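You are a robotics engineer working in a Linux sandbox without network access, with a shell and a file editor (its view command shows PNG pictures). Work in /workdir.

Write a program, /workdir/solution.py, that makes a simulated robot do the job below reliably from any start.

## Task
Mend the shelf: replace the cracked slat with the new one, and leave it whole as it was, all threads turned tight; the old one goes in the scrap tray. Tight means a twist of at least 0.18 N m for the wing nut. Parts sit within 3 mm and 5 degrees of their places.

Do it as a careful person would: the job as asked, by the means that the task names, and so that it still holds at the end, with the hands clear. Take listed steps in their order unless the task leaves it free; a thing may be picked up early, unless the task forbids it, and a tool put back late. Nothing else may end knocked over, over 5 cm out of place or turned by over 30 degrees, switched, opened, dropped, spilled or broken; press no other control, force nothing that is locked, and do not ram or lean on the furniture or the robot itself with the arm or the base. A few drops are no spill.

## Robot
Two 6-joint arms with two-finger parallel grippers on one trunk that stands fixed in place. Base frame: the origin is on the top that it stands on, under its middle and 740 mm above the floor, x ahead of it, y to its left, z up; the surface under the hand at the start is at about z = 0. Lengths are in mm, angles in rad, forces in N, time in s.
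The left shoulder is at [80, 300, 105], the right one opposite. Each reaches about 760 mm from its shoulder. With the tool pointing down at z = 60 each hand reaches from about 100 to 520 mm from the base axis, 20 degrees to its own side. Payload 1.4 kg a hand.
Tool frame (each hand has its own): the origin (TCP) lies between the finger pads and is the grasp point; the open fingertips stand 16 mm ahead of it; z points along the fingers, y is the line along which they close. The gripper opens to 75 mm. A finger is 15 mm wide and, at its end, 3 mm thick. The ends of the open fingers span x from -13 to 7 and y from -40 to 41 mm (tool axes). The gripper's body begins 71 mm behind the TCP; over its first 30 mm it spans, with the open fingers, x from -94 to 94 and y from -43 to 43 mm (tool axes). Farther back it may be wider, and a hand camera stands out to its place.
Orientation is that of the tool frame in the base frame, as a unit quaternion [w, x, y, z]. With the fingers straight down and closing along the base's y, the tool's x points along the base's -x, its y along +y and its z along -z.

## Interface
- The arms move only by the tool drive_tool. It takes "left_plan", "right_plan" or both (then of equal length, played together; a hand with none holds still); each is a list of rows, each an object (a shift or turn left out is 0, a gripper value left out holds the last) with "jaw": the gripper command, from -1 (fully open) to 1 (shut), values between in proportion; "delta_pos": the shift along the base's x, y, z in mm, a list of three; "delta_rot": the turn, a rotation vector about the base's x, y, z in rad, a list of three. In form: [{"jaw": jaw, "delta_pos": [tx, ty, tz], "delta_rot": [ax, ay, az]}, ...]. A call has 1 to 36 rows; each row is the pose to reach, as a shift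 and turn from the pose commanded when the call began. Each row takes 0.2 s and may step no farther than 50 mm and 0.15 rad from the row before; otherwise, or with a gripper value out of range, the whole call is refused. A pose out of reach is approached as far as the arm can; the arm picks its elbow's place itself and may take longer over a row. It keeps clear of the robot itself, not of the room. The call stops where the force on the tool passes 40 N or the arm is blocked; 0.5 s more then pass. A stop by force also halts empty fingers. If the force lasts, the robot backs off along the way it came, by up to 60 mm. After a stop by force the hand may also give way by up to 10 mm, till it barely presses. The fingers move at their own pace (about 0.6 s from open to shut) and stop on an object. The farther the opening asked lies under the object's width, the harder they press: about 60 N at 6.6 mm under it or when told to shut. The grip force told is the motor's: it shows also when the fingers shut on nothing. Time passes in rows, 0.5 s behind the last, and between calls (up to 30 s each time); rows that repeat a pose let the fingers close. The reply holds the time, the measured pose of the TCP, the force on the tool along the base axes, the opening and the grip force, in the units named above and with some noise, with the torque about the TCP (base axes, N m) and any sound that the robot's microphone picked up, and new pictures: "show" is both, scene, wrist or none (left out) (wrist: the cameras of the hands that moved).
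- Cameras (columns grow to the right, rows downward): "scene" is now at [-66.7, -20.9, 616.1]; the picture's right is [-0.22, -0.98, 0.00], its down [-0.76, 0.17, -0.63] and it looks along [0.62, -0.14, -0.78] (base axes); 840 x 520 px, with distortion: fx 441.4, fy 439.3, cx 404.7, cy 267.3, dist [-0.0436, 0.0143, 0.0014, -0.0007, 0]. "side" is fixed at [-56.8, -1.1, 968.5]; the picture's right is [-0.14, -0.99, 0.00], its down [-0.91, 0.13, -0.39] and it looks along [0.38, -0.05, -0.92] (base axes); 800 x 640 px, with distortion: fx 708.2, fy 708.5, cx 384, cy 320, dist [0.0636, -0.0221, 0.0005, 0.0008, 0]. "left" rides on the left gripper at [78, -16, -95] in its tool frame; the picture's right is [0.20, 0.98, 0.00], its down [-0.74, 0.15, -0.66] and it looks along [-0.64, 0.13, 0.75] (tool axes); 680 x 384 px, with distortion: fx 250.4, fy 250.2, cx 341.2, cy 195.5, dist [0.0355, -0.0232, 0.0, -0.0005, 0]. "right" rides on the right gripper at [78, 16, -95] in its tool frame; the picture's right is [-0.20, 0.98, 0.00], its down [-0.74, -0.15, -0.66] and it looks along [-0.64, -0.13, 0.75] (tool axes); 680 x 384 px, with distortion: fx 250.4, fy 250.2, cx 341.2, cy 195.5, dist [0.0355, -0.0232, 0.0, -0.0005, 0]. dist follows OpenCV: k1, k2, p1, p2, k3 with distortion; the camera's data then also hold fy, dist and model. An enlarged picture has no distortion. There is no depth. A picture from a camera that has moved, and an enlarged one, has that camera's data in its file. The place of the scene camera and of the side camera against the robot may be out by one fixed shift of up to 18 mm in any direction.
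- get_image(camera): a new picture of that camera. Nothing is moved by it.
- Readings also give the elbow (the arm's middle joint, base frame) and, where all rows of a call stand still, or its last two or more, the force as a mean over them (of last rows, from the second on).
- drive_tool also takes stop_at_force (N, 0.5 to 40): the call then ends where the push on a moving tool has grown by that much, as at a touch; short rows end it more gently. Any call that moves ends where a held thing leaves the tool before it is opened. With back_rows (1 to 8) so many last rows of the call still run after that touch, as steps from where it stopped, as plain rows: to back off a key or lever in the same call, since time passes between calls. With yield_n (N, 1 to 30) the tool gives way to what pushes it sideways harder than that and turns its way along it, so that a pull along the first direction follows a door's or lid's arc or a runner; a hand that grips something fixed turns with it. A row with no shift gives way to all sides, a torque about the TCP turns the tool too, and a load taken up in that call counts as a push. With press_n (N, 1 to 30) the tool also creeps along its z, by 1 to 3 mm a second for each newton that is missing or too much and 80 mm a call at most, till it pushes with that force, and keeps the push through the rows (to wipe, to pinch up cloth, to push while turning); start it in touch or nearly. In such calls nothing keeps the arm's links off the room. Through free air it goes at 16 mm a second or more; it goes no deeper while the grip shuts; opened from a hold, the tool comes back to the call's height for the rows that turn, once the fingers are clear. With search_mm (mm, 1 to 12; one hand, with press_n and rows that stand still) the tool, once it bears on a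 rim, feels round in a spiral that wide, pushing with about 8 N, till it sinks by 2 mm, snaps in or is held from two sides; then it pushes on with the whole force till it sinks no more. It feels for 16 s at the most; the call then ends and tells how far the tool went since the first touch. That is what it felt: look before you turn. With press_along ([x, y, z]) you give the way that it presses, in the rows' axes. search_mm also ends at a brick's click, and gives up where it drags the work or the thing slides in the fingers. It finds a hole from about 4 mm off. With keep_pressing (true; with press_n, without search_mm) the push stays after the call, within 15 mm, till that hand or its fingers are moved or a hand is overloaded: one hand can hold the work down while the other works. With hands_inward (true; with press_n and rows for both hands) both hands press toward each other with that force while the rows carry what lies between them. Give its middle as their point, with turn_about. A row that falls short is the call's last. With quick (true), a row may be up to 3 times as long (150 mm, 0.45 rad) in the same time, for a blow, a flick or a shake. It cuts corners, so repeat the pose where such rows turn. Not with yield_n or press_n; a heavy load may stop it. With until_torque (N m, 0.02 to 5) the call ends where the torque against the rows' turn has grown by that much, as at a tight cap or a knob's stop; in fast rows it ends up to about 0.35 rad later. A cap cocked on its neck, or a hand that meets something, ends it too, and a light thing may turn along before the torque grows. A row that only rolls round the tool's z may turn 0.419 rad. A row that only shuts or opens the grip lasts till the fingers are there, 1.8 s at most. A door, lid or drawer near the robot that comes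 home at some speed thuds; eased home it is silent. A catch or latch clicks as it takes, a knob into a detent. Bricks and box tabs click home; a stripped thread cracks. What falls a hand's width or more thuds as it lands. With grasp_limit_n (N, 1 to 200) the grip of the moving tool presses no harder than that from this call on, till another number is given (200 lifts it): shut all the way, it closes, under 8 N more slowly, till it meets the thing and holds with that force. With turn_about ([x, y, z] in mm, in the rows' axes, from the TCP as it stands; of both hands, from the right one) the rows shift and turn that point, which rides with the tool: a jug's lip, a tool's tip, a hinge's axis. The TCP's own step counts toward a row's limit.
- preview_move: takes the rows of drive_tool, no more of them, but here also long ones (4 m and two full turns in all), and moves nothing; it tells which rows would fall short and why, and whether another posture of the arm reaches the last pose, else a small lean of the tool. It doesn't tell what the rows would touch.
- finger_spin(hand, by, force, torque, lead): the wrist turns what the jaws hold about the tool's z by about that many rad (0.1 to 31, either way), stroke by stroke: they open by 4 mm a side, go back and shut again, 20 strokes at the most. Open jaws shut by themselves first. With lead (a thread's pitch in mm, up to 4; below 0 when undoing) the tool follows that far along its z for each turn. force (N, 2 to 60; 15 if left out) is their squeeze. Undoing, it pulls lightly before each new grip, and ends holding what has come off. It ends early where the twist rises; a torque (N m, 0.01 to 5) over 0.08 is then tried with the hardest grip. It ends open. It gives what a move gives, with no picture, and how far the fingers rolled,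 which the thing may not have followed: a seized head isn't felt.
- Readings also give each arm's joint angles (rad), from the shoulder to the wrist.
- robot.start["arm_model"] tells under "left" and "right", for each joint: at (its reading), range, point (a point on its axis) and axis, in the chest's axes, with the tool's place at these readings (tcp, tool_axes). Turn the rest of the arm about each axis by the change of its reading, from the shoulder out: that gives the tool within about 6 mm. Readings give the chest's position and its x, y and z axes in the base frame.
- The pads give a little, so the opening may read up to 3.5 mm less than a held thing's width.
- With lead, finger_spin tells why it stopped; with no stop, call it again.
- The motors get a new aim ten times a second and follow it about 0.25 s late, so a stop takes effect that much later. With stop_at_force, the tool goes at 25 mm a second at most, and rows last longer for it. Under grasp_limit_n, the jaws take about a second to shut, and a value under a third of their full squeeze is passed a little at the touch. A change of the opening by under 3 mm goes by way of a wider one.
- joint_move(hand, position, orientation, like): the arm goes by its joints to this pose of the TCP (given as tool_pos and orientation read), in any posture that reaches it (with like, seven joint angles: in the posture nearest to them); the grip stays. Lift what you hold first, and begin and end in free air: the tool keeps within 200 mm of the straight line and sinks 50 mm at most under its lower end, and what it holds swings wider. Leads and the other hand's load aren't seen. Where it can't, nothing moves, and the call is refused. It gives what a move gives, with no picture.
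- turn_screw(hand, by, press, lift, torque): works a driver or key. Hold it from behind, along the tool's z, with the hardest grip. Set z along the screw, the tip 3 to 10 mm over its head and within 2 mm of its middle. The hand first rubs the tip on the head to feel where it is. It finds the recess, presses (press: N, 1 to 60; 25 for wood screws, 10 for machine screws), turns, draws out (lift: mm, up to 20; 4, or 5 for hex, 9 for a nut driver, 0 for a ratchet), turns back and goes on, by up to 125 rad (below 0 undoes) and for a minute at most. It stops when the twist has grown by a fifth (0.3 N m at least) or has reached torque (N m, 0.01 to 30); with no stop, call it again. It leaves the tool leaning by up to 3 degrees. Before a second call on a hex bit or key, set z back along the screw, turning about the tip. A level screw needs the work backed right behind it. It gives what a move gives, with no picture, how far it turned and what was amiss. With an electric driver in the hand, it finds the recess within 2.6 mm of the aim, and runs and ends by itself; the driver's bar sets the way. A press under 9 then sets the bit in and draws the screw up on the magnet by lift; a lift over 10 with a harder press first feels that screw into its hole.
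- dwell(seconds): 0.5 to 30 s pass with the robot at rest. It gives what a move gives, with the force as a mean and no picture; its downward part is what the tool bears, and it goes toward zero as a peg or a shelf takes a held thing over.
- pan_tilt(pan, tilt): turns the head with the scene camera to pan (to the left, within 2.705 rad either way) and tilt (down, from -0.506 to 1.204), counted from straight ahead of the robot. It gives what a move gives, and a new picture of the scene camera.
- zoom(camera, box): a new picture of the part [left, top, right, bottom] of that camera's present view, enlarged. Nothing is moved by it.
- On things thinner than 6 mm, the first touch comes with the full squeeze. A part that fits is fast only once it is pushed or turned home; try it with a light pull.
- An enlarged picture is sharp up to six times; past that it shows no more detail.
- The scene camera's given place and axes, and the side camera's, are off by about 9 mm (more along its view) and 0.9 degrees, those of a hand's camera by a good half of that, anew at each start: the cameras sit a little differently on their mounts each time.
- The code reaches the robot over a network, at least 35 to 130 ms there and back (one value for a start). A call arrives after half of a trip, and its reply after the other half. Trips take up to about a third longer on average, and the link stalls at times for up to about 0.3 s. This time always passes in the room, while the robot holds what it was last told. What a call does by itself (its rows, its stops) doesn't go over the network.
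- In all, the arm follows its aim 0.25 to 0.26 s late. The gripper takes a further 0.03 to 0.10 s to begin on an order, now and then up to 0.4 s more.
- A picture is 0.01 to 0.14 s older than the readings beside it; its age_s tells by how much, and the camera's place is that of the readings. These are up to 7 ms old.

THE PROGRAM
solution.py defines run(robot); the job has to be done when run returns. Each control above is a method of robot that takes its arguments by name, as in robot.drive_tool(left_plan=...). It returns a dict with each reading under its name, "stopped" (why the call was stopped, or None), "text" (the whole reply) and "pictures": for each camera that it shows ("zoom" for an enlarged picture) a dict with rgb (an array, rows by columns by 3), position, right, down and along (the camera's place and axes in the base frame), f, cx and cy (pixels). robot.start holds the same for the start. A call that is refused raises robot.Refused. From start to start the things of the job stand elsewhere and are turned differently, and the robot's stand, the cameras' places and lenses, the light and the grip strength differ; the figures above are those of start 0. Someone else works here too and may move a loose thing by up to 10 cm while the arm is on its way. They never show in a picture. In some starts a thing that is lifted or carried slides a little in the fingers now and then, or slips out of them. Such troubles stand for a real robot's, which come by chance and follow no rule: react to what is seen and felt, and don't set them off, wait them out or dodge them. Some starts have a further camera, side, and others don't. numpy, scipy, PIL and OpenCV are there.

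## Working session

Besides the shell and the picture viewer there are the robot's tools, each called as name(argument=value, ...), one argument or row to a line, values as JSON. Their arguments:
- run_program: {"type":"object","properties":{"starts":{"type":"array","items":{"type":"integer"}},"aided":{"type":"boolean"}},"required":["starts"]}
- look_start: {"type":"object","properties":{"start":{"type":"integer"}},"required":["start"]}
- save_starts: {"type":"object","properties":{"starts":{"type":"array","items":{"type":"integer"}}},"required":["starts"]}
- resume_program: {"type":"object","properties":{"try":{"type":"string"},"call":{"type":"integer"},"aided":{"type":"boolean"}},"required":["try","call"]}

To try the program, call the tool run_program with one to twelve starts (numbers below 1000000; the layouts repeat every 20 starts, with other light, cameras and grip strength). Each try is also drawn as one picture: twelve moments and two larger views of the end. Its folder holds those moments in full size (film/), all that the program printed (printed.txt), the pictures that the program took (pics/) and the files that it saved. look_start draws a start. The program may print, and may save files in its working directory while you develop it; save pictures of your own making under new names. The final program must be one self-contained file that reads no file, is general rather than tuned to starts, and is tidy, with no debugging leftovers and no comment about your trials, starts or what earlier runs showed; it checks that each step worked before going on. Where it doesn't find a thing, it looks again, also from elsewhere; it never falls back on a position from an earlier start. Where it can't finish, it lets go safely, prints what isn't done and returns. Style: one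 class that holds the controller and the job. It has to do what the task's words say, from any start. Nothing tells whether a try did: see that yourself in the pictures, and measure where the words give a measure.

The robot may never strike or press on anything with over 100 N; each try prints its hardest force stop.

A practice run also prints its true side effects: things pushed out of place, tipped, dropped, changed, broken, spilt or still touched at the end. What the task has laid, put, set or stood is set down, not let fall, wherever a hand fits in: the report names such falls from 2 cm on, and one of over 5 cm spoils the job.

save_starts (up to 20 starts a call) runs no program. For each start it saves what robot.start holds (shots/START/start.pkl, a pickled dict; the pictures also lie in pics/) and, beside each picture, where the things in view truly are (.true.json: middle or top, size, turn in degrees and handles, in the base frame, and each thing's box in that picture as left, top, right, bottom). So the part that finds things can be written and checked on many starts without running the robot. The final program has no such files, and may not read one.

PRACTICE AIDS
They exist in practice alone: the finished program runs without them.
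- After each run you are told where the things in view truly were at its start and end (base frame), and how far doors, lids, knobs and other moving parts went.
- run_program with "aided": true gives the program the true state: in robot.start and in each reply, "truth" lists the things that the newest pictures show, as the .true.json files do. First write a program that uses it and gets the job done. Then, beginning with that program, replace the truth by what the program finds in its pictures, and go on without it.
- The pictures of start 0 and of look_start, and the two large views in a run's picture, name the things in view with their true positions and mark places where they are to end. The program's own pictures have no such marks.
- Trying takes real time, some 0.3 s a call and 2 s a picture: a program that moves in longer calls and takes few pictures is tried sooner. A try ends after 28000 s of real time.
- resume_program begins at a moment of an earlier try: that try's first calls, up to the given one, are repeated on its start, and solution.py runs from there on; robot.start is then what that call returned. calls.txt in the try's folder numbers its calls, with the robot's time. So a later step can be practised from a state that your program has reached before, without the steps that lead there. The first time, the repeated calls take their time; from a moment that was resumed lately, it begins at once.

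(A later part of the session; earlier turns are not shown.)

```bash
cd /workdir && wc -l src/*.py && cat src/a_geom.py
```

```text
  473 src/a_geom.py
  269 src/b_ctrl.py
  199 src/c_look.py
  335 src/d_handle.py
  146 src/e_nut.py
  154 src/f_job.py
 1576 total
"""Replaces the cracked slat of a slatted shelf.

Lengths are in mm.  Poses are 4 x 4 matrices in the shelf's own frame: the origin is on the table
under its middle, x runs along the slats away from the robot, y along the battens to the left.
"""
from itertools import chain, combinations, islice, product
from types import SimpleNamespace

import cv2
import numpy as np
from numpy.linalg import inv, norm
from scipy.optimize import linprog
from scipy.spatial import ConvexHull
from scipy.spatial.transform import Rotation


# ---------------------------------------------------------------- poses

def rot(vector):
    return Rotation.from_rotvec(vector).as_matrix()


def rotvec(matrix):
    return Rotation.from_matrix(matrix).as_rotvec()


def rot_z(angle):
    return rot([0, 0, angle])


def pose(position=(0, 0, 0), axes=np.eye(3)):
    matrix = np.eye(4)
    matrix[:3, :3], matrix[:3, 3] = axes, position
    return matrix


def apply(matrix, points):
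    return np.asarray(points, float) @ matrix[:3, :3].T + matrix[:3, 3]


def nudged(matrix, step):
    """The pose shifted by step[:3] and turned about its own origin by step[3:]."""
    return pose(matrix[:3, 3] + step[:3], rot(step[3:]) @ matrix[:3, :3])


def step_between(start, end):
    return np.r_[end[:3, 3] - start[:3, 3], rotvec(end[:3, :3] @ start[:3, :3].T)]


def raised(matrix, height):
    return pose((0, 0, height)) @ matrix


def yaw_of(matrix):
    return np.arctan2(matrix[1, 0] - matrix[0, 1], matrix[0, 0] + matrix[1, 1])


def tilt_of(matrix):
    return np.arccos(np.clip(matrix[2, 2], -1, 1))


def levelled(matrix, height=0.0):
    return pose((*matrix[:2, 3], height), rot_z(yaw_of(matrix)))


def pivoted(matrix, point, turn):
    """The pose turned about a point by a rotation vector."""
    return pose(point, rot(turn)) @ pose(-point) @ matrix


def wrap(angle, period=2 * np.pi):
    return (angle + period / 2) % period - period / 2


def unit(vectors):
    return vectors / (norm(vectors, axis=-1, keepdims=True) + 1e-12)


def spread(shift, degrees, axes=np.eye(3)):
    """Covariance of a pose from its standard deviations along and about the given axes."""
    sigma = np.r_[np.broadcast_to(shift, 3), np.radians(np.broadcast_to(degrees, 3))]
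    turn = np.kron(np.eye(2), axes)
    return turn @ np.diag(sigma ** 2) @ turn.T


# ---------------------------------------------------------------- shapes

def solid(corners, colour):
    """A convex solid: its face planes, and a point on every millimetre of its edges."""
    corners = np.array(corners, float)
    hull = ConvexHull(corners)
    planes = []
    for plane in hull.equations:
        if all(plane[:3] @ known[:3] < 1 - 1e-9 for known in planes):
            planes.append(plane)
    planes = np.array(planes)
    on_face = np.abs(corners @ planes[:, :3].T + planes[:, 3]) < 1e-4
    points, tangents, faces, numbers = [], [], [], []
    for a, b in combinations(hull.vertices, 2):
        shared = np.flatnonzero(on_face[a] & on_face[b])
        if len(shared) >= 2:
            edge = corners[b] - corners[a]
            count = max(1, int(norm(edge)))
            points.append(corners[a] + np.outer((np.arange(count) + 0.5) / count, edge))
            tangents.append(np.tile(unit(edge), (count, 1)))
            faces.append(np.tile(shared[:2], (count, 1)))
            numbers.append(np.arange(count) - count // 2)
    faces = np.vstack(faces)
    return SimpleNamespace(
        planes=planes, points=np.vstack(points), tangents=np.vstack(tangents), faces=faces,
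        numbers=np.concatenate(numbers), colour=np.array(colour, float), shiny=colour is STEEL,
        sharp=(planes[faces[:, 0], :3] * planes[faces[:, 1], :3]).sum(1) < 0.6,
        low=corners.min(0), high=corners.max(0))


def block(xs, ys, zs, colour):
    return solid(list(product(xs, ys, zs)), colour)


def drum(x, y, radius, zs, colour, sides=24):
    angles = np.arange(sides) * 2 * np.pi / sides
    return solid([(x + radius * np.cos(a), y + radius * np.sin(a), z) for a in angles for z in zs], colour)


def body(shape, where, **facts):
    return SimpleNamespace(shape=shape, pose=where, **facts)


def sized_body(shape, where, **facts):
    """A body with points on its edges, and its size: half its length, half its width and its height."""
    return body(shape, where, size=np.max([piece.high for piece in shape], axis=0),
                points=np.vstack([piece.points[::3] for piece in shape]), **facts)


def underside(thing, where):
    return apply(where, thing.points)[:, 2].min()


def distance_to(things, points):
    """The least level distance from the points to the ground that the things cover."""
    beyond = [np.abs(apply(inv(levelled(thing.pose)), points)[:, :2]) - thing.size[:2] for thing in things]
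    return norm(np.maximum(beyond, 0), axis=2).min()


GREY, BLACK, STEEL, RED = (135, 138, 133), (42, 42, 42), (150, 148, 142), (175, 50, 42)
PINE, OLD_PINE, BEECH, WALNUT, OAK = (200, 155, 88), (128, 115, 90), (180, 120, 70), (112, 62, 44), (160, 118, 64)
SIDES = (-1, 1)

STUD_X, DOWEL_Y, SLAT_YS = 94.0, 138.0, (-99.0, -33.0, 33.0, 99.0)
TRAY_Z, POCKET_Z, RAIL_Z, DOWEL_Z, BATTEN_Z, COLLAR_Z, STUD_Z = 4.0, 20.0, 32.0, 42.0, 46.0, 54.0, 63.0
THREAD_Z, PITCH = 61.4, 1.25
BACK_X, RIGHT_Y, ZENITH = 140.0, -530.0, np.array([0, 0, 1e5])


def frame_shape():
    shape = []
    walls = np.r_[-160, np.add.outer(SLAT_YS, (-22.6, 22.6)).ravel(), 160].reshape(-1, 2)
    for s in SIDES:
        shape += [block((s * 80, s * 110), (-160, 160), (0, POCKET_Z), WALNUT),
                  block((s * 104, s * 110), (-160, 160), (POCKET_Z, RAIL_Z), WALNUT),
                  block((-80, 80), (s * 140, s * 160), (0, RAIL_Z), WALNUT),
                  block((s * 111, s * 129), (-70, 70), (0, 12), OAK),
                  block((-50, 50), (s * 161, s * 179), (0, 12), OAK),
                  drum(s * STUD_X, 0, 4, (RAIL_Z, STUD_Z), STEEL, 16)]
        shape += [block((s * 80, s * 104), ys, (POCKET_Z, RAIL_Z), WALNUT) for ys in walls]
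        shape += [drum(s * STUD_X, t * DOWEL_Y, 3, (RAIL_Z, DOWEL_Z), PINE, 12) for t in SIDES]
    return shape


def nut_shape():
    outline = [(7.2, 1.5), (13, 3.2), (20.5, 12.3), (20.5, 18.2), (17, 21.2), (12.3, 20.3), (7.2, 11.3)]
    wings = [solid([(x, s * y, z) for x in (-1.6, 1.6) for y, z in outline], STEEL) for s in SIDES]
    return [drum(0, 0, 8.4, (0, 11.2), STEEL), drum(0, 0, 4.35, (11, 11.25), STEEL, 16)] + wings


def finger_shape(side):
    """A finger of the shut gripper; each section gives z, then the span in x and the span in y."""
    sections = [(16, (-5.5, 4.2), (0.8, 2.4)), (13.2, (-6.5, 7), (0, 2.85)), (-12.5, (-26, 6.9), (0.45, 7.4)),
                (-48, (-58.8, 7.6), (3, 21.8)), (-60, (-67, 6.5), (3.2, 24))]
    rings = [[(x, side * y, z) for x in xs for y in ys] for z, xs, ys in sections]
    return [solid(a + b, BLACK) for a, b in zip(rings, rings[1:])]


TABLE = [block((-900, 900), (-900, 900), (-10, 0), GREY)]
FRAME = frame_shape()
SLAT = [block((-103.5, 103.5), (-22, 22), (0, 12), PINE)]
OLD_SLAT = [block((-103.5, 103.5), (-22, 22), (0, 12), OLD_PINE)]
BATTEN = [block((-14, 14), (-152, 152), (0, 14), BEECH)] + [
    drum(0, y, radius, (13, 14.05), np.multiply(BEECH, 0.35), 16) for y, radius in ((-DOWEL_Y, 3.8), (0, 4.8), (DOWEL_Y, 3.8))]
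COLLAR = [drum(0, 0, 12, (0, 8), BLACK, 32)]
NUT = nut_shape()
TRAY = [block((-130, 130), (-55, 55), (0, TRAY_Z), RED)] + [wall for s in SIDES for wall in (
    block((-125, 125), (s * 57, s * 60), (0, 35), RED), block((s * 132, s * 135), (-50, 50), (0, 35), RED))]
FINGERS = {side: finger_shape(side) for side in SIDES}
PALM = [block((-90, 4), (-45, 45), (-90, -60), BLACK)]
HOUSING = [block((-94, 94), (-45, 45), (-110, -71), BLACK)]
LEAFLET = [solid([(x, s * 230, z) for x, z in ((-105, 0), (105, 0), (105, 280)) for s in SIDES], GREY)]
POST = [drum(0, 0, 56, (0, 600), BLACK, 8)]
MOUNT = [block((-38, 38), (-103, 103), (0, 4), BLACK), drum(0, 0, 42, (0, 150), BLACK, 8)]
LINK = [drum(0, 0, 36, (-30, 30), BLACK, 8)]


def cast(eye, rays, bodies):
    """What each ray meets first: its distance, its shaded colour and the body's number."""
    depth, owner = np.full(len(rays), np.inf), np.full(len(rays), -1)
    colour = np.tile(np.array(GREY, float), (len(rays), 1))
    for number, thing in enumerate(bodies):
        origin, local = apply(inv(thing.pose), eye), rays @ thing.pose[:3, :3] + 1e-12
        for part in thing.shape:
            low, high = (part.low - origin) / local, (part.high - origin) / local
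            enter = np.minimum(low, high).max(1)
            near = np.flatnonzero((enter <= np.maximum(low, high).min(1)) & (enter < depth))
            slope = local[near] @ part.planes[:, :3].T + 1e-15
            reach = -(part.planes[:, :3] @ origin + part.planes[:, 3]) / slope
            entries = np.where(slope < 0, reach, -np.inf)
            enter, face = entries.max(1), entries.argmax(1)
            met = (enter > 0) & (enter < np.where(slope > 0, reach, np.inf).min(1)) & (enter < depth[near])
            upward = part.planes[face[met], :3] @ thing.pose[2, :3]
            depth[near[met]], owner[near[met]] = enter[met], number
            colour[near[met]] = np.outer(0.58 + 0.42 * np.maximum(upward, 0), part.colour)
    return depth, colour, owner


# ---------------------------------------------------------------- pictures

def view_of(picture):
    """A picture with its lens, and the camera's pose as the robot tells it."""
    left, _, right = np.linalg.svd(np.column_stack([picture[axis] for axis in ("right", "down", "along")]))
    rgb = np.asarray(picture["rgb"], np.float32)
    return SimpleNamespace(
        rgb=cv2.GaussianBlur(rgb, (0, 0), 0.8), pose=pose(picture["position"], left @ right),
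        focal=np.array([picture["f"], picture.get("fy", picture["f"])]), dist=picture.get("dist"),
        centre=np.array([picture["cx"], picture["cy"]]), size=np.array(rgb.shape[1::-1]))


def project(view, points):
    local = (np.asarray(points, float) - view.pose[:3, 3]) @ view.pose[:3, :3]
    depth = np.maximum(local[..., 2], 1.0)
    x, y = local[..., 0] / depth, local[..., 1] / depth
    if view.dist is not None:
        k1, k2, p1, p2, k3 = view.dist
        r2 = np.minimum(x * x + y * y, 3.0)
        gain = 1 + r2 * (k1 + r2 * (k2 + r2 * k3)) + np.clip(2 * p1 * y + 2 * p2 * x, -0.1, 0.1)
        x, y = x * gain + p2 * r2, y * gain + p1 * r2
    return np.stack([x, y], -1) * view.focal + view.centre


def rays_through(view, pixels):
    flat = (np.asarray(pixels, float).reshape(-1, 2) - view.centre) / view.focal
    if view.dist is not None and len(flat):
        flat = cv2.undistortPoints(flat[:, None], np.eye(3), np.asarray(view.dist, float))[:, 0]
    return unit(np.c_[flat, np.ones(len(flat))]) @ view.pose[:3, :3].T


def in_picture(view, pixels, margin=3):
    return ((pixels > margin) & (pixels < view.size - 1 - margin)).all(-1)


def sample(image, pixels):
    pixels = np.clip(pixels, -1e4, 1e4).astype(np.float32)
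    return cv2.remap(image, pixels[..., 0], pixels[..., 1], cv2.INTER_LINEAR, borderMode=cv2.BORDER_REPLICATE)


def tint(rgb):
    """Warmth, redness and (weighted less) brightness, on a log scale so that the light cancels out."""
    r, g, b = np.moveaxis(np.log(np.asarray(rgb, np.float32) + 8), -1, 0)
    return np.stack([r - b, 1.5 * (r - g) - 0.5 * (r - b), 0.15 * (r + g + b)], -1)


def visible_edges(view, subjects, others, spacing=6.0):
    """Points on the subjects' edges that show in the view, with their tangents and expected contrast.

    Steel mirrors what is round it, so its contrast is not known: it is given as zero.
    """
    eye, rows = view.pose[:3, 3], []
    for thing in subjects:
        origin = apply(inv(thing.pose), eye)
        for part in thing.shape:
            facing = (part.planes[:, :3] @ origin + part.planes[:, 3] > 0)[part.faces].sum(1)
            shown = (facing == 1) | ((facing == 2) & part.sharp)
            rows.append((apply(thing.pose, part.points[shown]), part.tangents[shown] @ thing.pose[:3, :3].T,
                         part.numbers[shown], np.full(shown.sum(), part.shiny)))
    points, tangents, numbers, shiny = (np.concatenate(column) for column in zip(*rows))
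    pixels = project(view, points)
    along = project(view, points + tangents) - pixels
    stride = 2 ** np.clip(np.round(np.log2(spacing / (norm(along, axis=1) + 1e-6))), 0, 6).astype(int)
    keep = in_picture(view, pixels) & (numbers % stride == 0) & ((points - eye) @ view.pose[:3, 2] > 20)
    points, tangents, pixels, shiny = points[keep], tangents[keep], pixels[keep], shiny[keep]
    across = unit(along[keep])[:, ::-1] * (-1, 1)
    rays = np.vstack([unit(points - eye), rays_through(view, pixels + 1.5 * across), rays_through(view, pixels - 1.5 * across)])
    depth, colour, _ = cast(eye, rays, subjects + others)
    _, ahead, behind = np.split(tint(colour), 3)
    contrast = (ahead - behind) * ~shiny[:, None]
    keep = (depth[:len(points)] > norm(points - eye, axis=1) - np.where(shiny, 0.03, 0.7)) & (shiny | (norm(contrast, axis=1) > 0.12))
    return points[keep], tangents[keep], contrast[keep]


def clearness(contrast):
    """How surely edges of that contrast show in a picture."""
    return np.where(contrast.any(1), np.minimum(norm(contrast, axis=1), 0.7), 0.4)


def change_along(change, contrast):
    """The part of each change of tint that goes the expected way."""
    return np.where(contrast.any(-1), (change * unit(contrast)).sum(-1), norm(change, axis=-1))


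def match_edges(view, pixels, across, contrast, reach):
    """How far across each expected edge the picture has one of that kind, and whether it has any."""
    offsets = np.arange(-2 * reach - 6, 2 * reach + 7) / 2
    strip = sample(view.rgb, pixels[:, None] + offsets[:, None] * across[:, None])
    tints = tint(strip)
    change, offsets = tints[:, 2:] - tints[:, :-2], offsets[1:-1]
    likeness = np.maximum(change_along(unit(change), contrast[:, None]), 0)
    strength = norm(change, axis=2) * likeness ** 2
    slope = norm(strip[:, 2:] - strip[:, :-2], axis=2)
    peak = (slope >= np.roll(slope, 1, 1)) & (slope > np.roll(slope, -1, 1)) & (np.abs(offsets) <= reach)
    score = peak * np.sqrt(strength) * np.exp(-0.7 * (offsets / reach) ** 2)
    row, best = np.arange(len(pixels)), np.clip(score.argmax(1), 1, len(offsets) - 2)
    before, at, after = slope[row, best - 1], slope[row, best], slope[row, best + 1]
    fraction = np.clip(0.5 * (before - after) / (before - 2 * at + after - 1e-6), -0.5, 0.5)
    return offsets[best] + 0.5 * fraction, peak[row, best] & (strength[row, best] > 0.025) & (at > 3)


def fit_edges(view, subjects, others, pivot, prior, start=np.zeros(6), reaches=(8, 5, 3, 2), spacing=6.0):
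    """The rigid step about the pivot that lays the subjects' edges on those of the picture.

    With it come the share of all edges that agree, and the share of those that run across the length.
    """
    move = nudged(pose(pivot), start) @ pose(-pivot)
    points, tangents, contrast = visible_edges(view, [body(s.shape, move @ s.pose) for s in subjects], others, spacing)
    if len(points) < 8:
        return SimpleNamespace(step=np.zeros(6), information=np.zeros((6, 6)), share=0.0, ends=0.0, count=0)
    arms, tangents = apply(inv(move), points) - pivot, tangents @ move[:3, :3]
    step, stiffness = start.copy(), inv(prior)
    for reach in reaches:
        points = pivot + step[:3] + arms @ rot(step[3:]).T
        pixels = project(view, points)
        across = unit(project(view, points + 0.1 * tangents @ rot(step[3:]).T) - pixels)[:, ::-1] * (-1, 1)
        offset, found = match_edges(view, pixels, across, contrast, reach)
        targets = pixels + offset[:, None] * across
        by_shift = np.stack([((project(view, points + 0.01 * e) - pixels) * across).sum(1) / 0.01 for e in np.eye(3)], 1)
        slopes = np.c_[by_shift, np.cross(points - pivot - step[:3], by_shift)]
        for scale in reach * np.array([0.6, 0.4, 0.3, 0.25, 0.25]):
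            miss = ((targets - project(view, pivot + step[:3] + arms @ rot(step[3:]).T)) * across).sum(1)
            weight = found / (1 + (miss / scale) ** 2) ** 1.5 / (2 * scale) ** 2
            information = (slopes * weight[:, None]).T @ slopes
            step = step + np.linalg.solve(information + stiffness, slopes.T @ (weight * miss) - stiffness @ step)
    agree = found & (np.abs(miss) < 0.5 * reaches[-1])
    weight, lengthwise = clearness(contrast) ** 2, np.linalg.svd(tangents, full_matrices=False)[2][0]
    crosswise = weight * (np.abs(tangents @ lengthwise) < 0.6)
    return SimpleNamespace(step=step, information=information, count=int(agree.sum()),
                           share=agree @ weight / weight.sum(), ends=agree @ crosswise / (crosswise.sum() + 0.5))


def search_edges(view, subjects, others, pivot, prior, tries=900):
    """Likely steps of the subjects within a wide prior, best first, found by an annealed random search."""
    points, tangents, contrast = visible_edges(view, subjects, others)
    if len(points) < 8:
        return [np.zeros(6)]
    chance, root = np.random.default_rng(0), np.linalg.cholesky(prior)
    chosen = np.argsort(-clearness(contrast) * chance.uniform(0.2, 1, len(points)))[:350]
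    arms, tangents, contrast = points[chosen] - pivot, tangents[chosen], contrast[chosen]
    tints, best = tint(view.rgb), np.zeros((1, 6))
    for width, span in ((1.1, 9), (0.45, 7), (0.25, 5), (0.14, 3.5), (0.08, 2.5), (0.04, 2)):
        count = tries * (3 if len(best) == 1 else 1)
        draws = best[chance.integers(len(best), size=count)] + width * chance.normal(size=(count, 6))
        draws[:len(best)] = best
        steps = draws @ root.T
        turns = rot(steps[:, 3:]).transpose(0, 2, 1)
        moved = pivot + steps[:, None, :3] + arms @ turns
        pixels = project(view, moved)
        across = span * unit(project(view, moved + 0.1 * tangents @ turns) - pixels)[..., ::-1] * (-1, 1)
        blurred = cv2.GaussianBlur(tints, (0, 0), span / 2)
        change = change_along(sample(blurred, pixels + across) - sample(blurred, pixels - across), contrast)
        match = np.where(in_picture(view, pixels), np.tanh(change / 0.25), 0.3).mean(1)
        ranked = draws[np.argsort(0.002 * (draws ** 2).sum(1) - match)[:150]]
        crowded = np.tril(norm(ranked[:, None] - ranked, axis=2) < 3 * width, -1).sum(1)
        best = ranked[crowded < 3][:24]
    return list(best[:12:4] @ root.T)


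def best_fit(view, subjects, others, pivot, prior, wide):
    """Fits the subjects' edges, after a search of the whole prior if it is wide."""
    starts = search_edges(view, subjects, others, pivot, prior) if wide else [np.zeros(6)]
    scale = max(1.0, round(0.8 * view.focal[0] / norm(pivot - view.pose[:3, 3])) / 2)
    fits = [fit_edges(view, subjects, others, pivot, prior, start, scale * np.array([10, 6, 4, 3])) for start in starts]
    rough = max(fits, key=lambda fit: fit.count * fit.share)
    return fit_edges(view, subjects, others, pivot, prior, rough.step, scale * np.array([4, 3, 2.5]))


def fit_shape(view, shape, guess, others, prior, wide=False):
    """Fits one shape near a guessed pose."""
    fit = best_fit(view, [body(shape, guess)], others, guess[:3, 3], prior, wide)
    fit.pose = nudged(guess, fit.step)
    return fit


def fit_ends(view, part, fit, others, prior):
    """Slides the fit of a long part along its length, if its ends and holes then show much better."""
    axis = np.r_[fit.pose[:3, part.size.argmax()], 0, 0, 0]
    slid = [fit_shape(view, part.shape, nudged(fit.pose, axis * shift), others, prior + 16 * np.outer(axis, axis))
            for shift in (range(-104, 105, 8) if fit.ends < 0.7 else ())]
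    return max([fit] + slid, key=lambda option: option.ends + option.share + 0.3 * (option is fit))


def grid(centre, half, cell, height):
    axes = [np.arange(c - h, c + h + cell / 2, cell) for c, h in zip(centre, half)]
    return np.stack(np.meshgrid(*axes, [height], indexing="ij"), -1)[:, :, 0]


def top_view(view, points, surface, others):
    """The picture's colours at a grid of points, and whether each is seen with nothing but the surface behind it."""
    pixels, eye = project(view, points), view.pose[:3, 3]
    owner = cast(eye, unit(points.reshape(-1, 3) - eye), [surface] + others)[2].reshape(points.shape[:2])
    return sample(view.rgb, pixels), in_picture(view, pixels) & (owner == 0) & ((points - eye) @ view.pose[:3, 2] > 20)


def find_flat(view, bodies, size, region, yaws, others, cell=4.0):
    """Where in a region (centre, half size) of the table a flat thing's colours match best: a score and a pose."""
    points = grid(*region, cell, size[2])
    rgb, seen = top_view(view, points, body(TABLE, pose()), others)
    best = 0.0, pose()
    if not seen.any():
        return best
    hues = tint(rgb)[..., :2]
    hues = (hues - np.percentile(hues[seen], 30, axis=0)) * seen[..., None]
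    radius = cell * np.ceil(norm(size[:2]) / cell)
    offsets = grid((0, 0), (radius, radius), cell, size[2])

    def summed(image, weights):
        return cv2.filter2D(np.float32(image), -1, np.float32(weights), borderType=cv2.BORDER_CONSTANT)

    for yaw in yaws:
        local = offsets @ rot_z(yaw)
        inside = (np.abs(local[..., :2]) <= size[:2]).all(-1)
        colours = cast(ZENITH, unit(local.reshape(-1, 3) - ZENITH), bodies)[1].reshape(local.shape)
        pattern = tint(colours)[..., :2] * inside[..., None]
        power = (pattern ** 2).sum(-1)
        match = summed(hues[..., 0], pattern[..., 0]) + summed(hues[..., 1], pattern[..., 1])
        score = 2 * match / (summed((hues ** 2).sum(-1), inside) + 0.7 * summed(seen, power) + 0.3 * power.sum())
        if score.max() > best[0]:
            best = score.max(), pose(points.reshape(-1, 3)[score.argmax()] * (1, 1, 0), rot_z(yaw))
    return best


def strange_spots(view, bodies, height):
    """Points at a height over the bodies round which the picture has the most edges that they do not explain."""
    tints = tint(view.rgb)
    edges = np.clip(norm(np.concatenate(np.gradient(tints, axis=(0, 1)), axis=2), axis=2) / 0.05 - 0.6, 0, 1)
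    for pixel in project(view, visible_edges(view, bodies, [], 3)[0]):
        cv2.circle(edges, tuple(pixel.round().astype(int).tolist()), 4, 0, -1)
    energy = cv2.GaussianBlur(edges, (0, 0), 9)
    rows, columns = np.nonzero((energy == cv2.dilate(energy, np.ones((31, 31)))) & (energy > 0.02))
    rays = rays_through(view, np.c_[columns, rows])
    points = view.pose[:3, 3] + rays * np.minimum(cast(view.pose[:3, 3], rays, bodies)[0], 1e4)[:, None]
    near = (points[:, 2] < STUD_Z + 1) & (norm(points - view.pose[:3, 3], axis=1) < 380)
    best = np.flatnonzero(near)[np.argsort(-energy[rows, columns][near])]
    return points[best] + rays[best] * height / rays[best, 2:]


def novelty(view, thing, others):
    """The share of a thing's edges in the view that would not be there without it."""
    own, known = (project(view, visible_edges(view, *bodies, 2)[0]) for bodies in (([thing], others), (others, [])))
    return np.mean(norm(own[:, None] - known, axis=2).min(1, initial=np.inf) > 2.5)


def crack_share(view, slat, others):
    """The share of a slat's top that thin dark lines cover."""
    rgb, seen = top_view(view, apply(slat.pose, grid((0, 0), (74, 19), 0.5, 12)), slat, others)
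    light, seen = np.log(rgb.sum(-1) + 24), cv2.erode(np.uint8(seen), np.ones((21, 21))) > 0
    dark = cv2.morphologyEx(light, cv2.MORPH_BLACKHAT, np.ones((1, 11)), borderType=cv2.BORDER_REPLICATE) > 0.15
    return (dark & seen)[:, 6:-6].sum() / seen.size
```

```bash
cd /workdir && cat src/b_ctrl.py
```

```text
# ---------------------------------------------------------------- the controller and the job

DOWN = np.diag([-1.0, 1.0, -1.0])
OPEN, WING_GAP, SLACK, PAD = 75.0, 58.0, 15.0, 12.0
TIGHT, ATTEMPTS, LEAST_ROOM, SNAGS = 0.18, 8, 0.07, 10
STATIONS = [(-60, 60, 135, -30), (0, 40, 115, -95), (-60, 0, 105, 10), (-40, 130, 135, -60), (-100, 30, 125, -10), (0, -30, 115, -70)]
LEANS, TIPPING_LEANS = np.radians([10, 15, 20, 25, 30]), np.radians([-27, -18, -9, 0, 12, 24, 35])
JOINTS = [0, 1, 3, 4, 5, 6]
ROCKING = np.array([0.012, 0.009, -0.009, -0.012, -0.012, 0.012])
ERROR_SIGMA = np.r_[[0.03] * 6, 15, 15, 4, 0.01, 0.015, 0.02, 0.015, 0.01, 0.02, [1.0] * 3, [0.006] * 3]
PLAY_SIGMA = np.r_[0.7, 0.7, 0.5, [0.0025] * 3]


class Setback(Exception):
    """A step did not work."""


def hand_axes(yaw, lean):
    """The tool pointing down, leaning towards its camera about the line of closing, then turned by yaw."""
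    return rot_z(yaw) @ rot([0, -lean, 0]) @ DOWN


def holds(width, yaws, points):
    """Ways to grip a part across a width: the hand's yaw (degrees) and the place of its pads, on the part."""
    return [SimpleNamespace(width=width, yaw=np.radians(yaw), point=np.array(point, float)) for point in points for yaw in yaws]


def hand_at(point, yaw, lean):
    return pose(point, hand_axes(yaw, lean)) @ pose((0, 0, -PAD))


HUB_HOLDS, WING_HOLDS = holds(16, (67.5, -67.5, 112.5, -112.5), [(0, 0, 7)]), holds(41, (0, 180), [(0, 0, 14)])
HALF_TURNS, ANY_TURNS = np.radians([0, 180]), np.radians(np.arange(0, 360, 45))
ON_SIDE = rot([0, np.pi / 2, 0])

# A part counts as seen when a share of its edges shows: "likely" where it is expected, "sure" elsewhere.
# A small part may have tumbled: then it lies in one of its "tumbles", and its "side_holds" serve to grip it.
KINDS = {
    "slat": dict(shape=SLAT, small=False, likely=0.38, sure=0.56, turns=HALF_TURNS,
                 holds=holds(44, (0, 180), [(x, 0, 7) for x in (0, -35, 35)])),
    "batten": dict(shape=BATTEN, small=False, likely=0.38, sure=0.58, turns=HALF_TURNS,
                   holds=holds(28, (90, -90), [(0, y, 8) for y in (0, -35, 35)])),
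    "collar": dict(shape=COLLAR, small=True, likely=0.42, sure=0.58, turns=ANY_TURNS,
                   holds=holds(23.5, range(0, 360, 45), [(0, 0, 5.3)]), tumbles=[ON_SIDE],
                   side_holds=holds(23.5, (0, 180), [(0, 0, 4)]) + holds(8, (90, -90), [(0, 0, 4)])),
    "wing nut": dict(shape=NUT, small=True, likely=0.72, sure=0.76, turns=ANY_TURNS, holds=HUB_HOLDS,
                     tumbles=[ON_SIDE @ rot_z(roll) for roll in (-0.33, 0, 0.33)] + [rot([0, 2.165, 0])],
                     side_holds=holds(40, (0, 180), [(0, 0, 15)]) + holds(13, (90, -90), [(0, 0, 6)])),
    "scrap tray": dict(shape=TRAY, small=False, likely=0.38, sure=0.5)}


def new_part(name, home):
    return sized_body(where=pose(home), name=name, home=pose(home), seated=False, trail=[], **KINDS[name])


def tumbled(part):
    return part.small and tilt_of(part.pose) > 0.6


def berth(on, offset, rim=0.0, slack=15.0):
    """Where a part is to lie: its pose on another thing, the height of what it must clear, and how exactly."""
    return SimpleNamespace(on=on, offset=offset, rim=rim, slack=slack, snug=slack < 5)


class ShelfMender:
    def __init__(self, robot):
        self.robot, self.readings = robot, dict(robot.start)
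        self.base, self.head = pose(), pose()
        self.frame, self.table = body(FRAME, pose()), body(TABLE, pose())
        self.slats = [new_part("slat", (0, y, POCKET_Z)) for y in SLAT_YS]
        self.battens = [new_part("batten", (s * STUD_X, 0, RAIL_Z)) for s in SIDES]
        self.collars = [new_part("collar", (s * STUD_X, 0, BATTEN_Z)) for s in SIDES]
        self.nuts = [new_part("wing nut", (s * STUD_X, 0, COLLAR_Z)) for s in SIDES]
        self.parts = self.slats + self.battens + self.collars + self.nuts
        for part in self.slats + self.battens + self.collars:
            part.seated = True
        self.arms = [self.make_arm(name) for name in ("right", "left")]
        self.working = self.arms[0]
        self.old_slat = self.new_slat = self.tray = None
        self.fixtures, self.bookings = [], []

    # ------------------------------------------------------------ kinematics

    def make_arm(self, name):
        model = self.readings["arm_model"][name]
        chest = np.array(self.readings["chest position"])
        points, axes = np.array(model["point"])[JOINTS] + chest, np.array(model["axis"])[JOINTS]
        tool = pose(model["tcp"] + chest, np.transpose(model["tool_axes"]))
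        wrist = points[5] + axes[5] * ((points[4] - points[5]) @ axes[5])
        arm = SimpleNamespace(
            name=name, foot=np.r_[points[0, :2], points[1, 2]], wrist=apply(inv(tool), wrist),
            links=[norm((points[1] - points[0])[:2]), *norm(np.diff([*points[1:4], wrist], axis=0), axis=1)],
            signs=np.sign(axes[range(6), [2, 1, 1, 1, 0, 2]]), errors=np.zeros(len(ERROR_SIGMA) + 6),
            doubt=np.diag(np.r_[ERROR_SIGMA, PLAY_SIGMA] ** 2), held=None, grip=None, first_grip=None, gap=OPEN, ready=False)
        ends = arm.signs[:, None] * (np.array(model["range"])[JOINTS] - np.array(model["at"])[JOINTS, None])
        arm.limits = np.sort(self.posture(arm, tool).angles[:, None] + ends, axis=1)
        arm.aim = arm.last_look = arm.rest = self.reading(arm)
        arm.lens = view_of(self.readings["pictures"][name])
        arm.mount = inv(arm.aim) @ arm.lens.pose
        return arm

    def posture(self, arm, reading):
        """The joint angles, joint places and Jacobian that go with a tool pose as the motors read it."""
        tool = inv(self.base) @ reading
        offset, upper, fore, drop = arm.links
        wrist = apply(tool, arm.wrist) - arm.foot
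        swing = np.arctan2(wrist[1], wrist[0])
        pitch, sway, roll = Rotation.from_matrix(rot_z(-swing) @ tool[:3, :3] @ DOWN).as_euler("YXZ")
        wrist = np.array([norm(wrist[:2]), 0, wrist[2]])
        knuckle = wrist + drop * np.array([np.sin(pitch), 0, np.cos(pitch)])
        span = np.hypot(knuckle[0] - offset, knuckle[2])
        bend = np.arccos(np.clip((span ** 2 - upper ** 2 - fore ** 2) / (2 * upper * fore), -1, 1))
        raising = np.arctan2(knuckle[0] - offset, knuckle[2]) - np.arctan2(fore * np.sin(bend), upper + fore * np.cos(bend))
        elbow = (offset + upper * np.sin(raising), 0, upper * np.cos(raising))
        plane = self.base @ pose(arm.foot, rot_z(swing))
        places = apply(plane, [(0, 0, 0), (offset, 0, 0), elbow, knuckle, wrist, wrist])
        axes = np.array([(0, 0, 1), *[(0, 1, 0)] * 3, (np.cos(pitch), 0, -np.sin(pitch))]) @ plane[:3, :3].T
        axes = np.vstack([axes, -reading[:3, 2]])
        return SimpleNamespace(angles=np.array([swing, raising, bend, pitch - raising - bend, sway, roll]), places=places,
                               axes=axes, jacobian=np.c_[np.cross(axes, reading[:3, 3] - places), axes].T)

    def room(self, arm, target):
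        """How far (rad) the nearest joint is from its end, or the elbow from straight or from the wall on the right."""
        posture = self.posture(arm, self.reading_for(arm, target, 1))
        angles, elbow = posture.angles, posture.places[2]
        return min((angles - arm.limits[:, 0]).min(), (arm.limits[:, 1] - angles).min(),
                   0.5 * (angles[2] - 0.25), (elbow[1] - RIGHT_Y) / arm.links[1])

    def error_terms(self, arm, reading):
        """How joint offsets, the stand's place, sag, the tool's seat and play each move the tool."""
        posture, tool = self.posture(arm, reading), reading[:3, 3]
        stand = np.r_[np.cross(np.eye(3), tool - posture.places[0]).T, np.eye(3)]
        moments = np.cross(apply(reading, (-40, 0, -110)) - posture.places, (0, 0, -1))
        sag = posture.jacobian * (moments * posture.axes).sum(1) / 250
        return np.c_[posture.jacobian, np.eye(6)[:, :3], stand, sag[:, [1, 2, 4]], np.kron(np.eye(2), reading[:3, :3]), np.eye(6)]

    def reading(self, arm):
        w, x, y, z = self.readings[arm.name + "_orientation"]
        return self.base @ pose(self.readings[arm.name + "_tool_pos"], Rotation.from_quat([x, y, z, w]).as_matrix())

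    def corrected(self, arm, reading):
        return nudged(reading, self.error_terms(arm, reading) @ arm.errors)

    def tool(self, arm):
        """Where the tool truly is, as far as is known."""
        return self.corrected(arm, self.reading(arm))

    def aimed(self, arm):
        """Where the tool would truly come to rest if nothing held it."""
        return self.corrected(arm, arm.aim)

    def reading_for(self, arm, target, rounds=3):
        reading = target
        for _ in range(rounds):
            reading = nudged(target, -self.error_terms(arm, reading) @ arm.errors)
        return reading

    def opening(self, arm):
        return self.readings[arm.name + "_finger_gap"]

    def torque(self, arm):
        """The torque against a clockwise turn about the vertical."""
        return self.readings[arm.name + "_wrist_torque"][2]

    # ------------------------------------------------------------ moving

    def send(self, arm, aims, gap=None, **options):
        """Plays poses, given as the motors should read them, as rows.  Returns why the robot stopped, if it did."""
        arm.gap = arm.gap if gap is None else gap
        jaw = float(np.clip(1 - 2 * arm.gap / OPEN, -1, 1))
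        for first in range(0, len(aims), 36):
            batch = aims[first:first + 36]
            steps = [step_between(arm.aim, aim).reshape(2, 3) @ self.base[:3, :3] for aim in batch]
            plan = [{"jaw": jaw, "delta_pos": shift.tolist(), "delta_rot": turn.tolist()} for shift, turn in steps]
            self.readings.update(self.robot.drive_tool(**{arm.name + "_plan": plan}, **options))
            stopped = self.readings["stopped"]
            arm.aim = self.reading(arm) if stopped else batch[-1]
            if arm.held is not None:
                self.follow_held(arm, stopped or "")
            if stopped:
                return stopped
        return None

    def follow_held(self, arm, stopped):
        """Keeps the held part's pose up with the hand, and checks that it is still there."""
        part = arm.held
        part.trail, part.pose = [part.pose], self.tool(arm) @ arm.grip
        if "left the tool" in stopped or self.opening(arm) < arm.width - 3:
            arm.held = None
            raise Setback(f"the {part.name} slipped out of the fingers")

    def path(self, arm, targets, pace=30.0, turning=0.14):
        """Rows that lead through true tool poses in straight lines."""
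        aims = [arm.aim]
        for target in targets:
            start = aims[-1]
            step = step_between(start, self.reading_for(arm, target))
            count = int(max(norm(step[:3]) / pace, norm(step[3:]) / turning)) + 1
            aims += [nudged(start, step * (k + 1) / count) for k in range(count)]
        return aims[1:]

    def shiver(self, arm, aim):
        """Rows that rock every joint less and less, so that friction leaves it where it is aimed."""
        swing = self.posture(arm, aim).jacobian @ ROCKING
        return [nudged(aim, swing * share) for share in (1, -1, 0.85, -0.8, 0.7, -0.6, 0.5, -0.4, 0.2, 0)]

    def settle(self, arm, targets=(), pace=30.0, **options):
        """Moves through the targets and lets the joints come to rest free of friction."""
        aims = self.path(arm, targets, pace) or [arm.aim]
        return self.send(arm, aims + self.shiver(arm, aims[-1]), **options)

    def reach(self, arm, target, tolerance=1.6, pace=30.0, **options):
        """Brings the tool to a pose in free air."""
        for _ in range(3):
            stopped = self.settle(arm, self.swing(arm, self.aimed(arm), target), pace, **options)
            arm.aim = nudged(arm.aim, 0.7 * step_between(arm.aim, self.reading(arm)))
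            miss = step_between(self.tool(arm), target)
            if stopped or max(norm(miss[:3]), 100 * norm(miss[3:])) < tolerance:
                break
        return stopped

    def eased(self, arm, target):
        """The pose with the tool leaning towards the arm's foot as little as the joints allow."""
        across = unit(np.cross(target[:3, 3] - apply(self.base, arm.foot), (0, 0, 1)))
        leaning = [nudged(target, np.r_[0, 0, 0, across * angle]) for angle in np.arange(0, 0.7, 0.05)]
        return next((option for option in leaning if self.room(arm, option) > 0.03), target)

    def bearing(self, arm, point):
        x, y, _ = point - apply(self.base, arm.foot)
        return np.arctan2(y, x)

    def turn_between(self, arm, start, end):
        """The change of yaw from one tool pose to another, the way round that the wrist allows."""
        bearings = [self.bearing(arm, tool[:3, 3]) for tool in (start, end)]
        first, last = (bearing + wrap(yaw_of(tool[:3, :3] @ DOWN) - bearing) for bearing, tool in zip(bearings, (start, end)))
        return last - first

    def swing(self, arm, start, end):
        """Poses on the way from one tool pose to another."""
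        spin = np.r_[0, 0, 0, 0, 0, self.turn_between(arm, start, end)]
        rest = step_between(start, nudged(end, -spin))
        count = int(max(norm(rest[:3]) / 88, (abs(spin[5]) + norm(rest[3:])) / 0.41)) + 1
        return [nudged(nudged(start, rest * share), spin * share) for share in np.arange(1, count + 1) / count]

    def route(self, arm, target, height):
        """Poses that lead up, across and down.  On a long way the hand keeps clear of what stands behind the shelf."""
        stops = start, end = [raised(tool, max(0, height - tool[2, 3])) for tool in (self.aimed(arm), target)]
        if norm(step_between(start, end) * (1, 1, 0, 50, 50, 50)) > 80:
            stops[1:1] = [pose((min(0, -15 - tool[0, 3]), np.clip(other[1, 3] - tool[1, 3], -40, 40), 0)) @ tool
                          for tool, other in ((start, end), (end, start))]
        between = [tool for a, b in zip(stops, stops[1:]) for tool in self.swing(arm, a, b)]
        return [self.eased(arm, tool) for tool in [start, *between, target]]

    def travel(self, arm, target, height=112.0, **options):
        """Goes over everything on the table to a pose; if something stops the arm, it tries once more, higher."""
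        for level in (height, height + 40):
            stopped = self.settle(arm, self.route(arm, target, level), **options)
            arm.aim = self.reading(arm)
            if not stopped:
                return
        raise Setback(f"the {arm.name} arm is blocked")

    def ease(self, arm, targets):
        """Moves slowly, the joints rocking so that friction does not pull the tool off its line."""
        aims = self.path(arm, targets, 2.0, 0.1)
        rocked = [self.shiver(arm, aim)[4 + k % 2] for k, aim in enumerate(aims[::-1])][::-1]
        return self.send(arm, rocked + self.shiver(arm, aims[-1])[5:])
```

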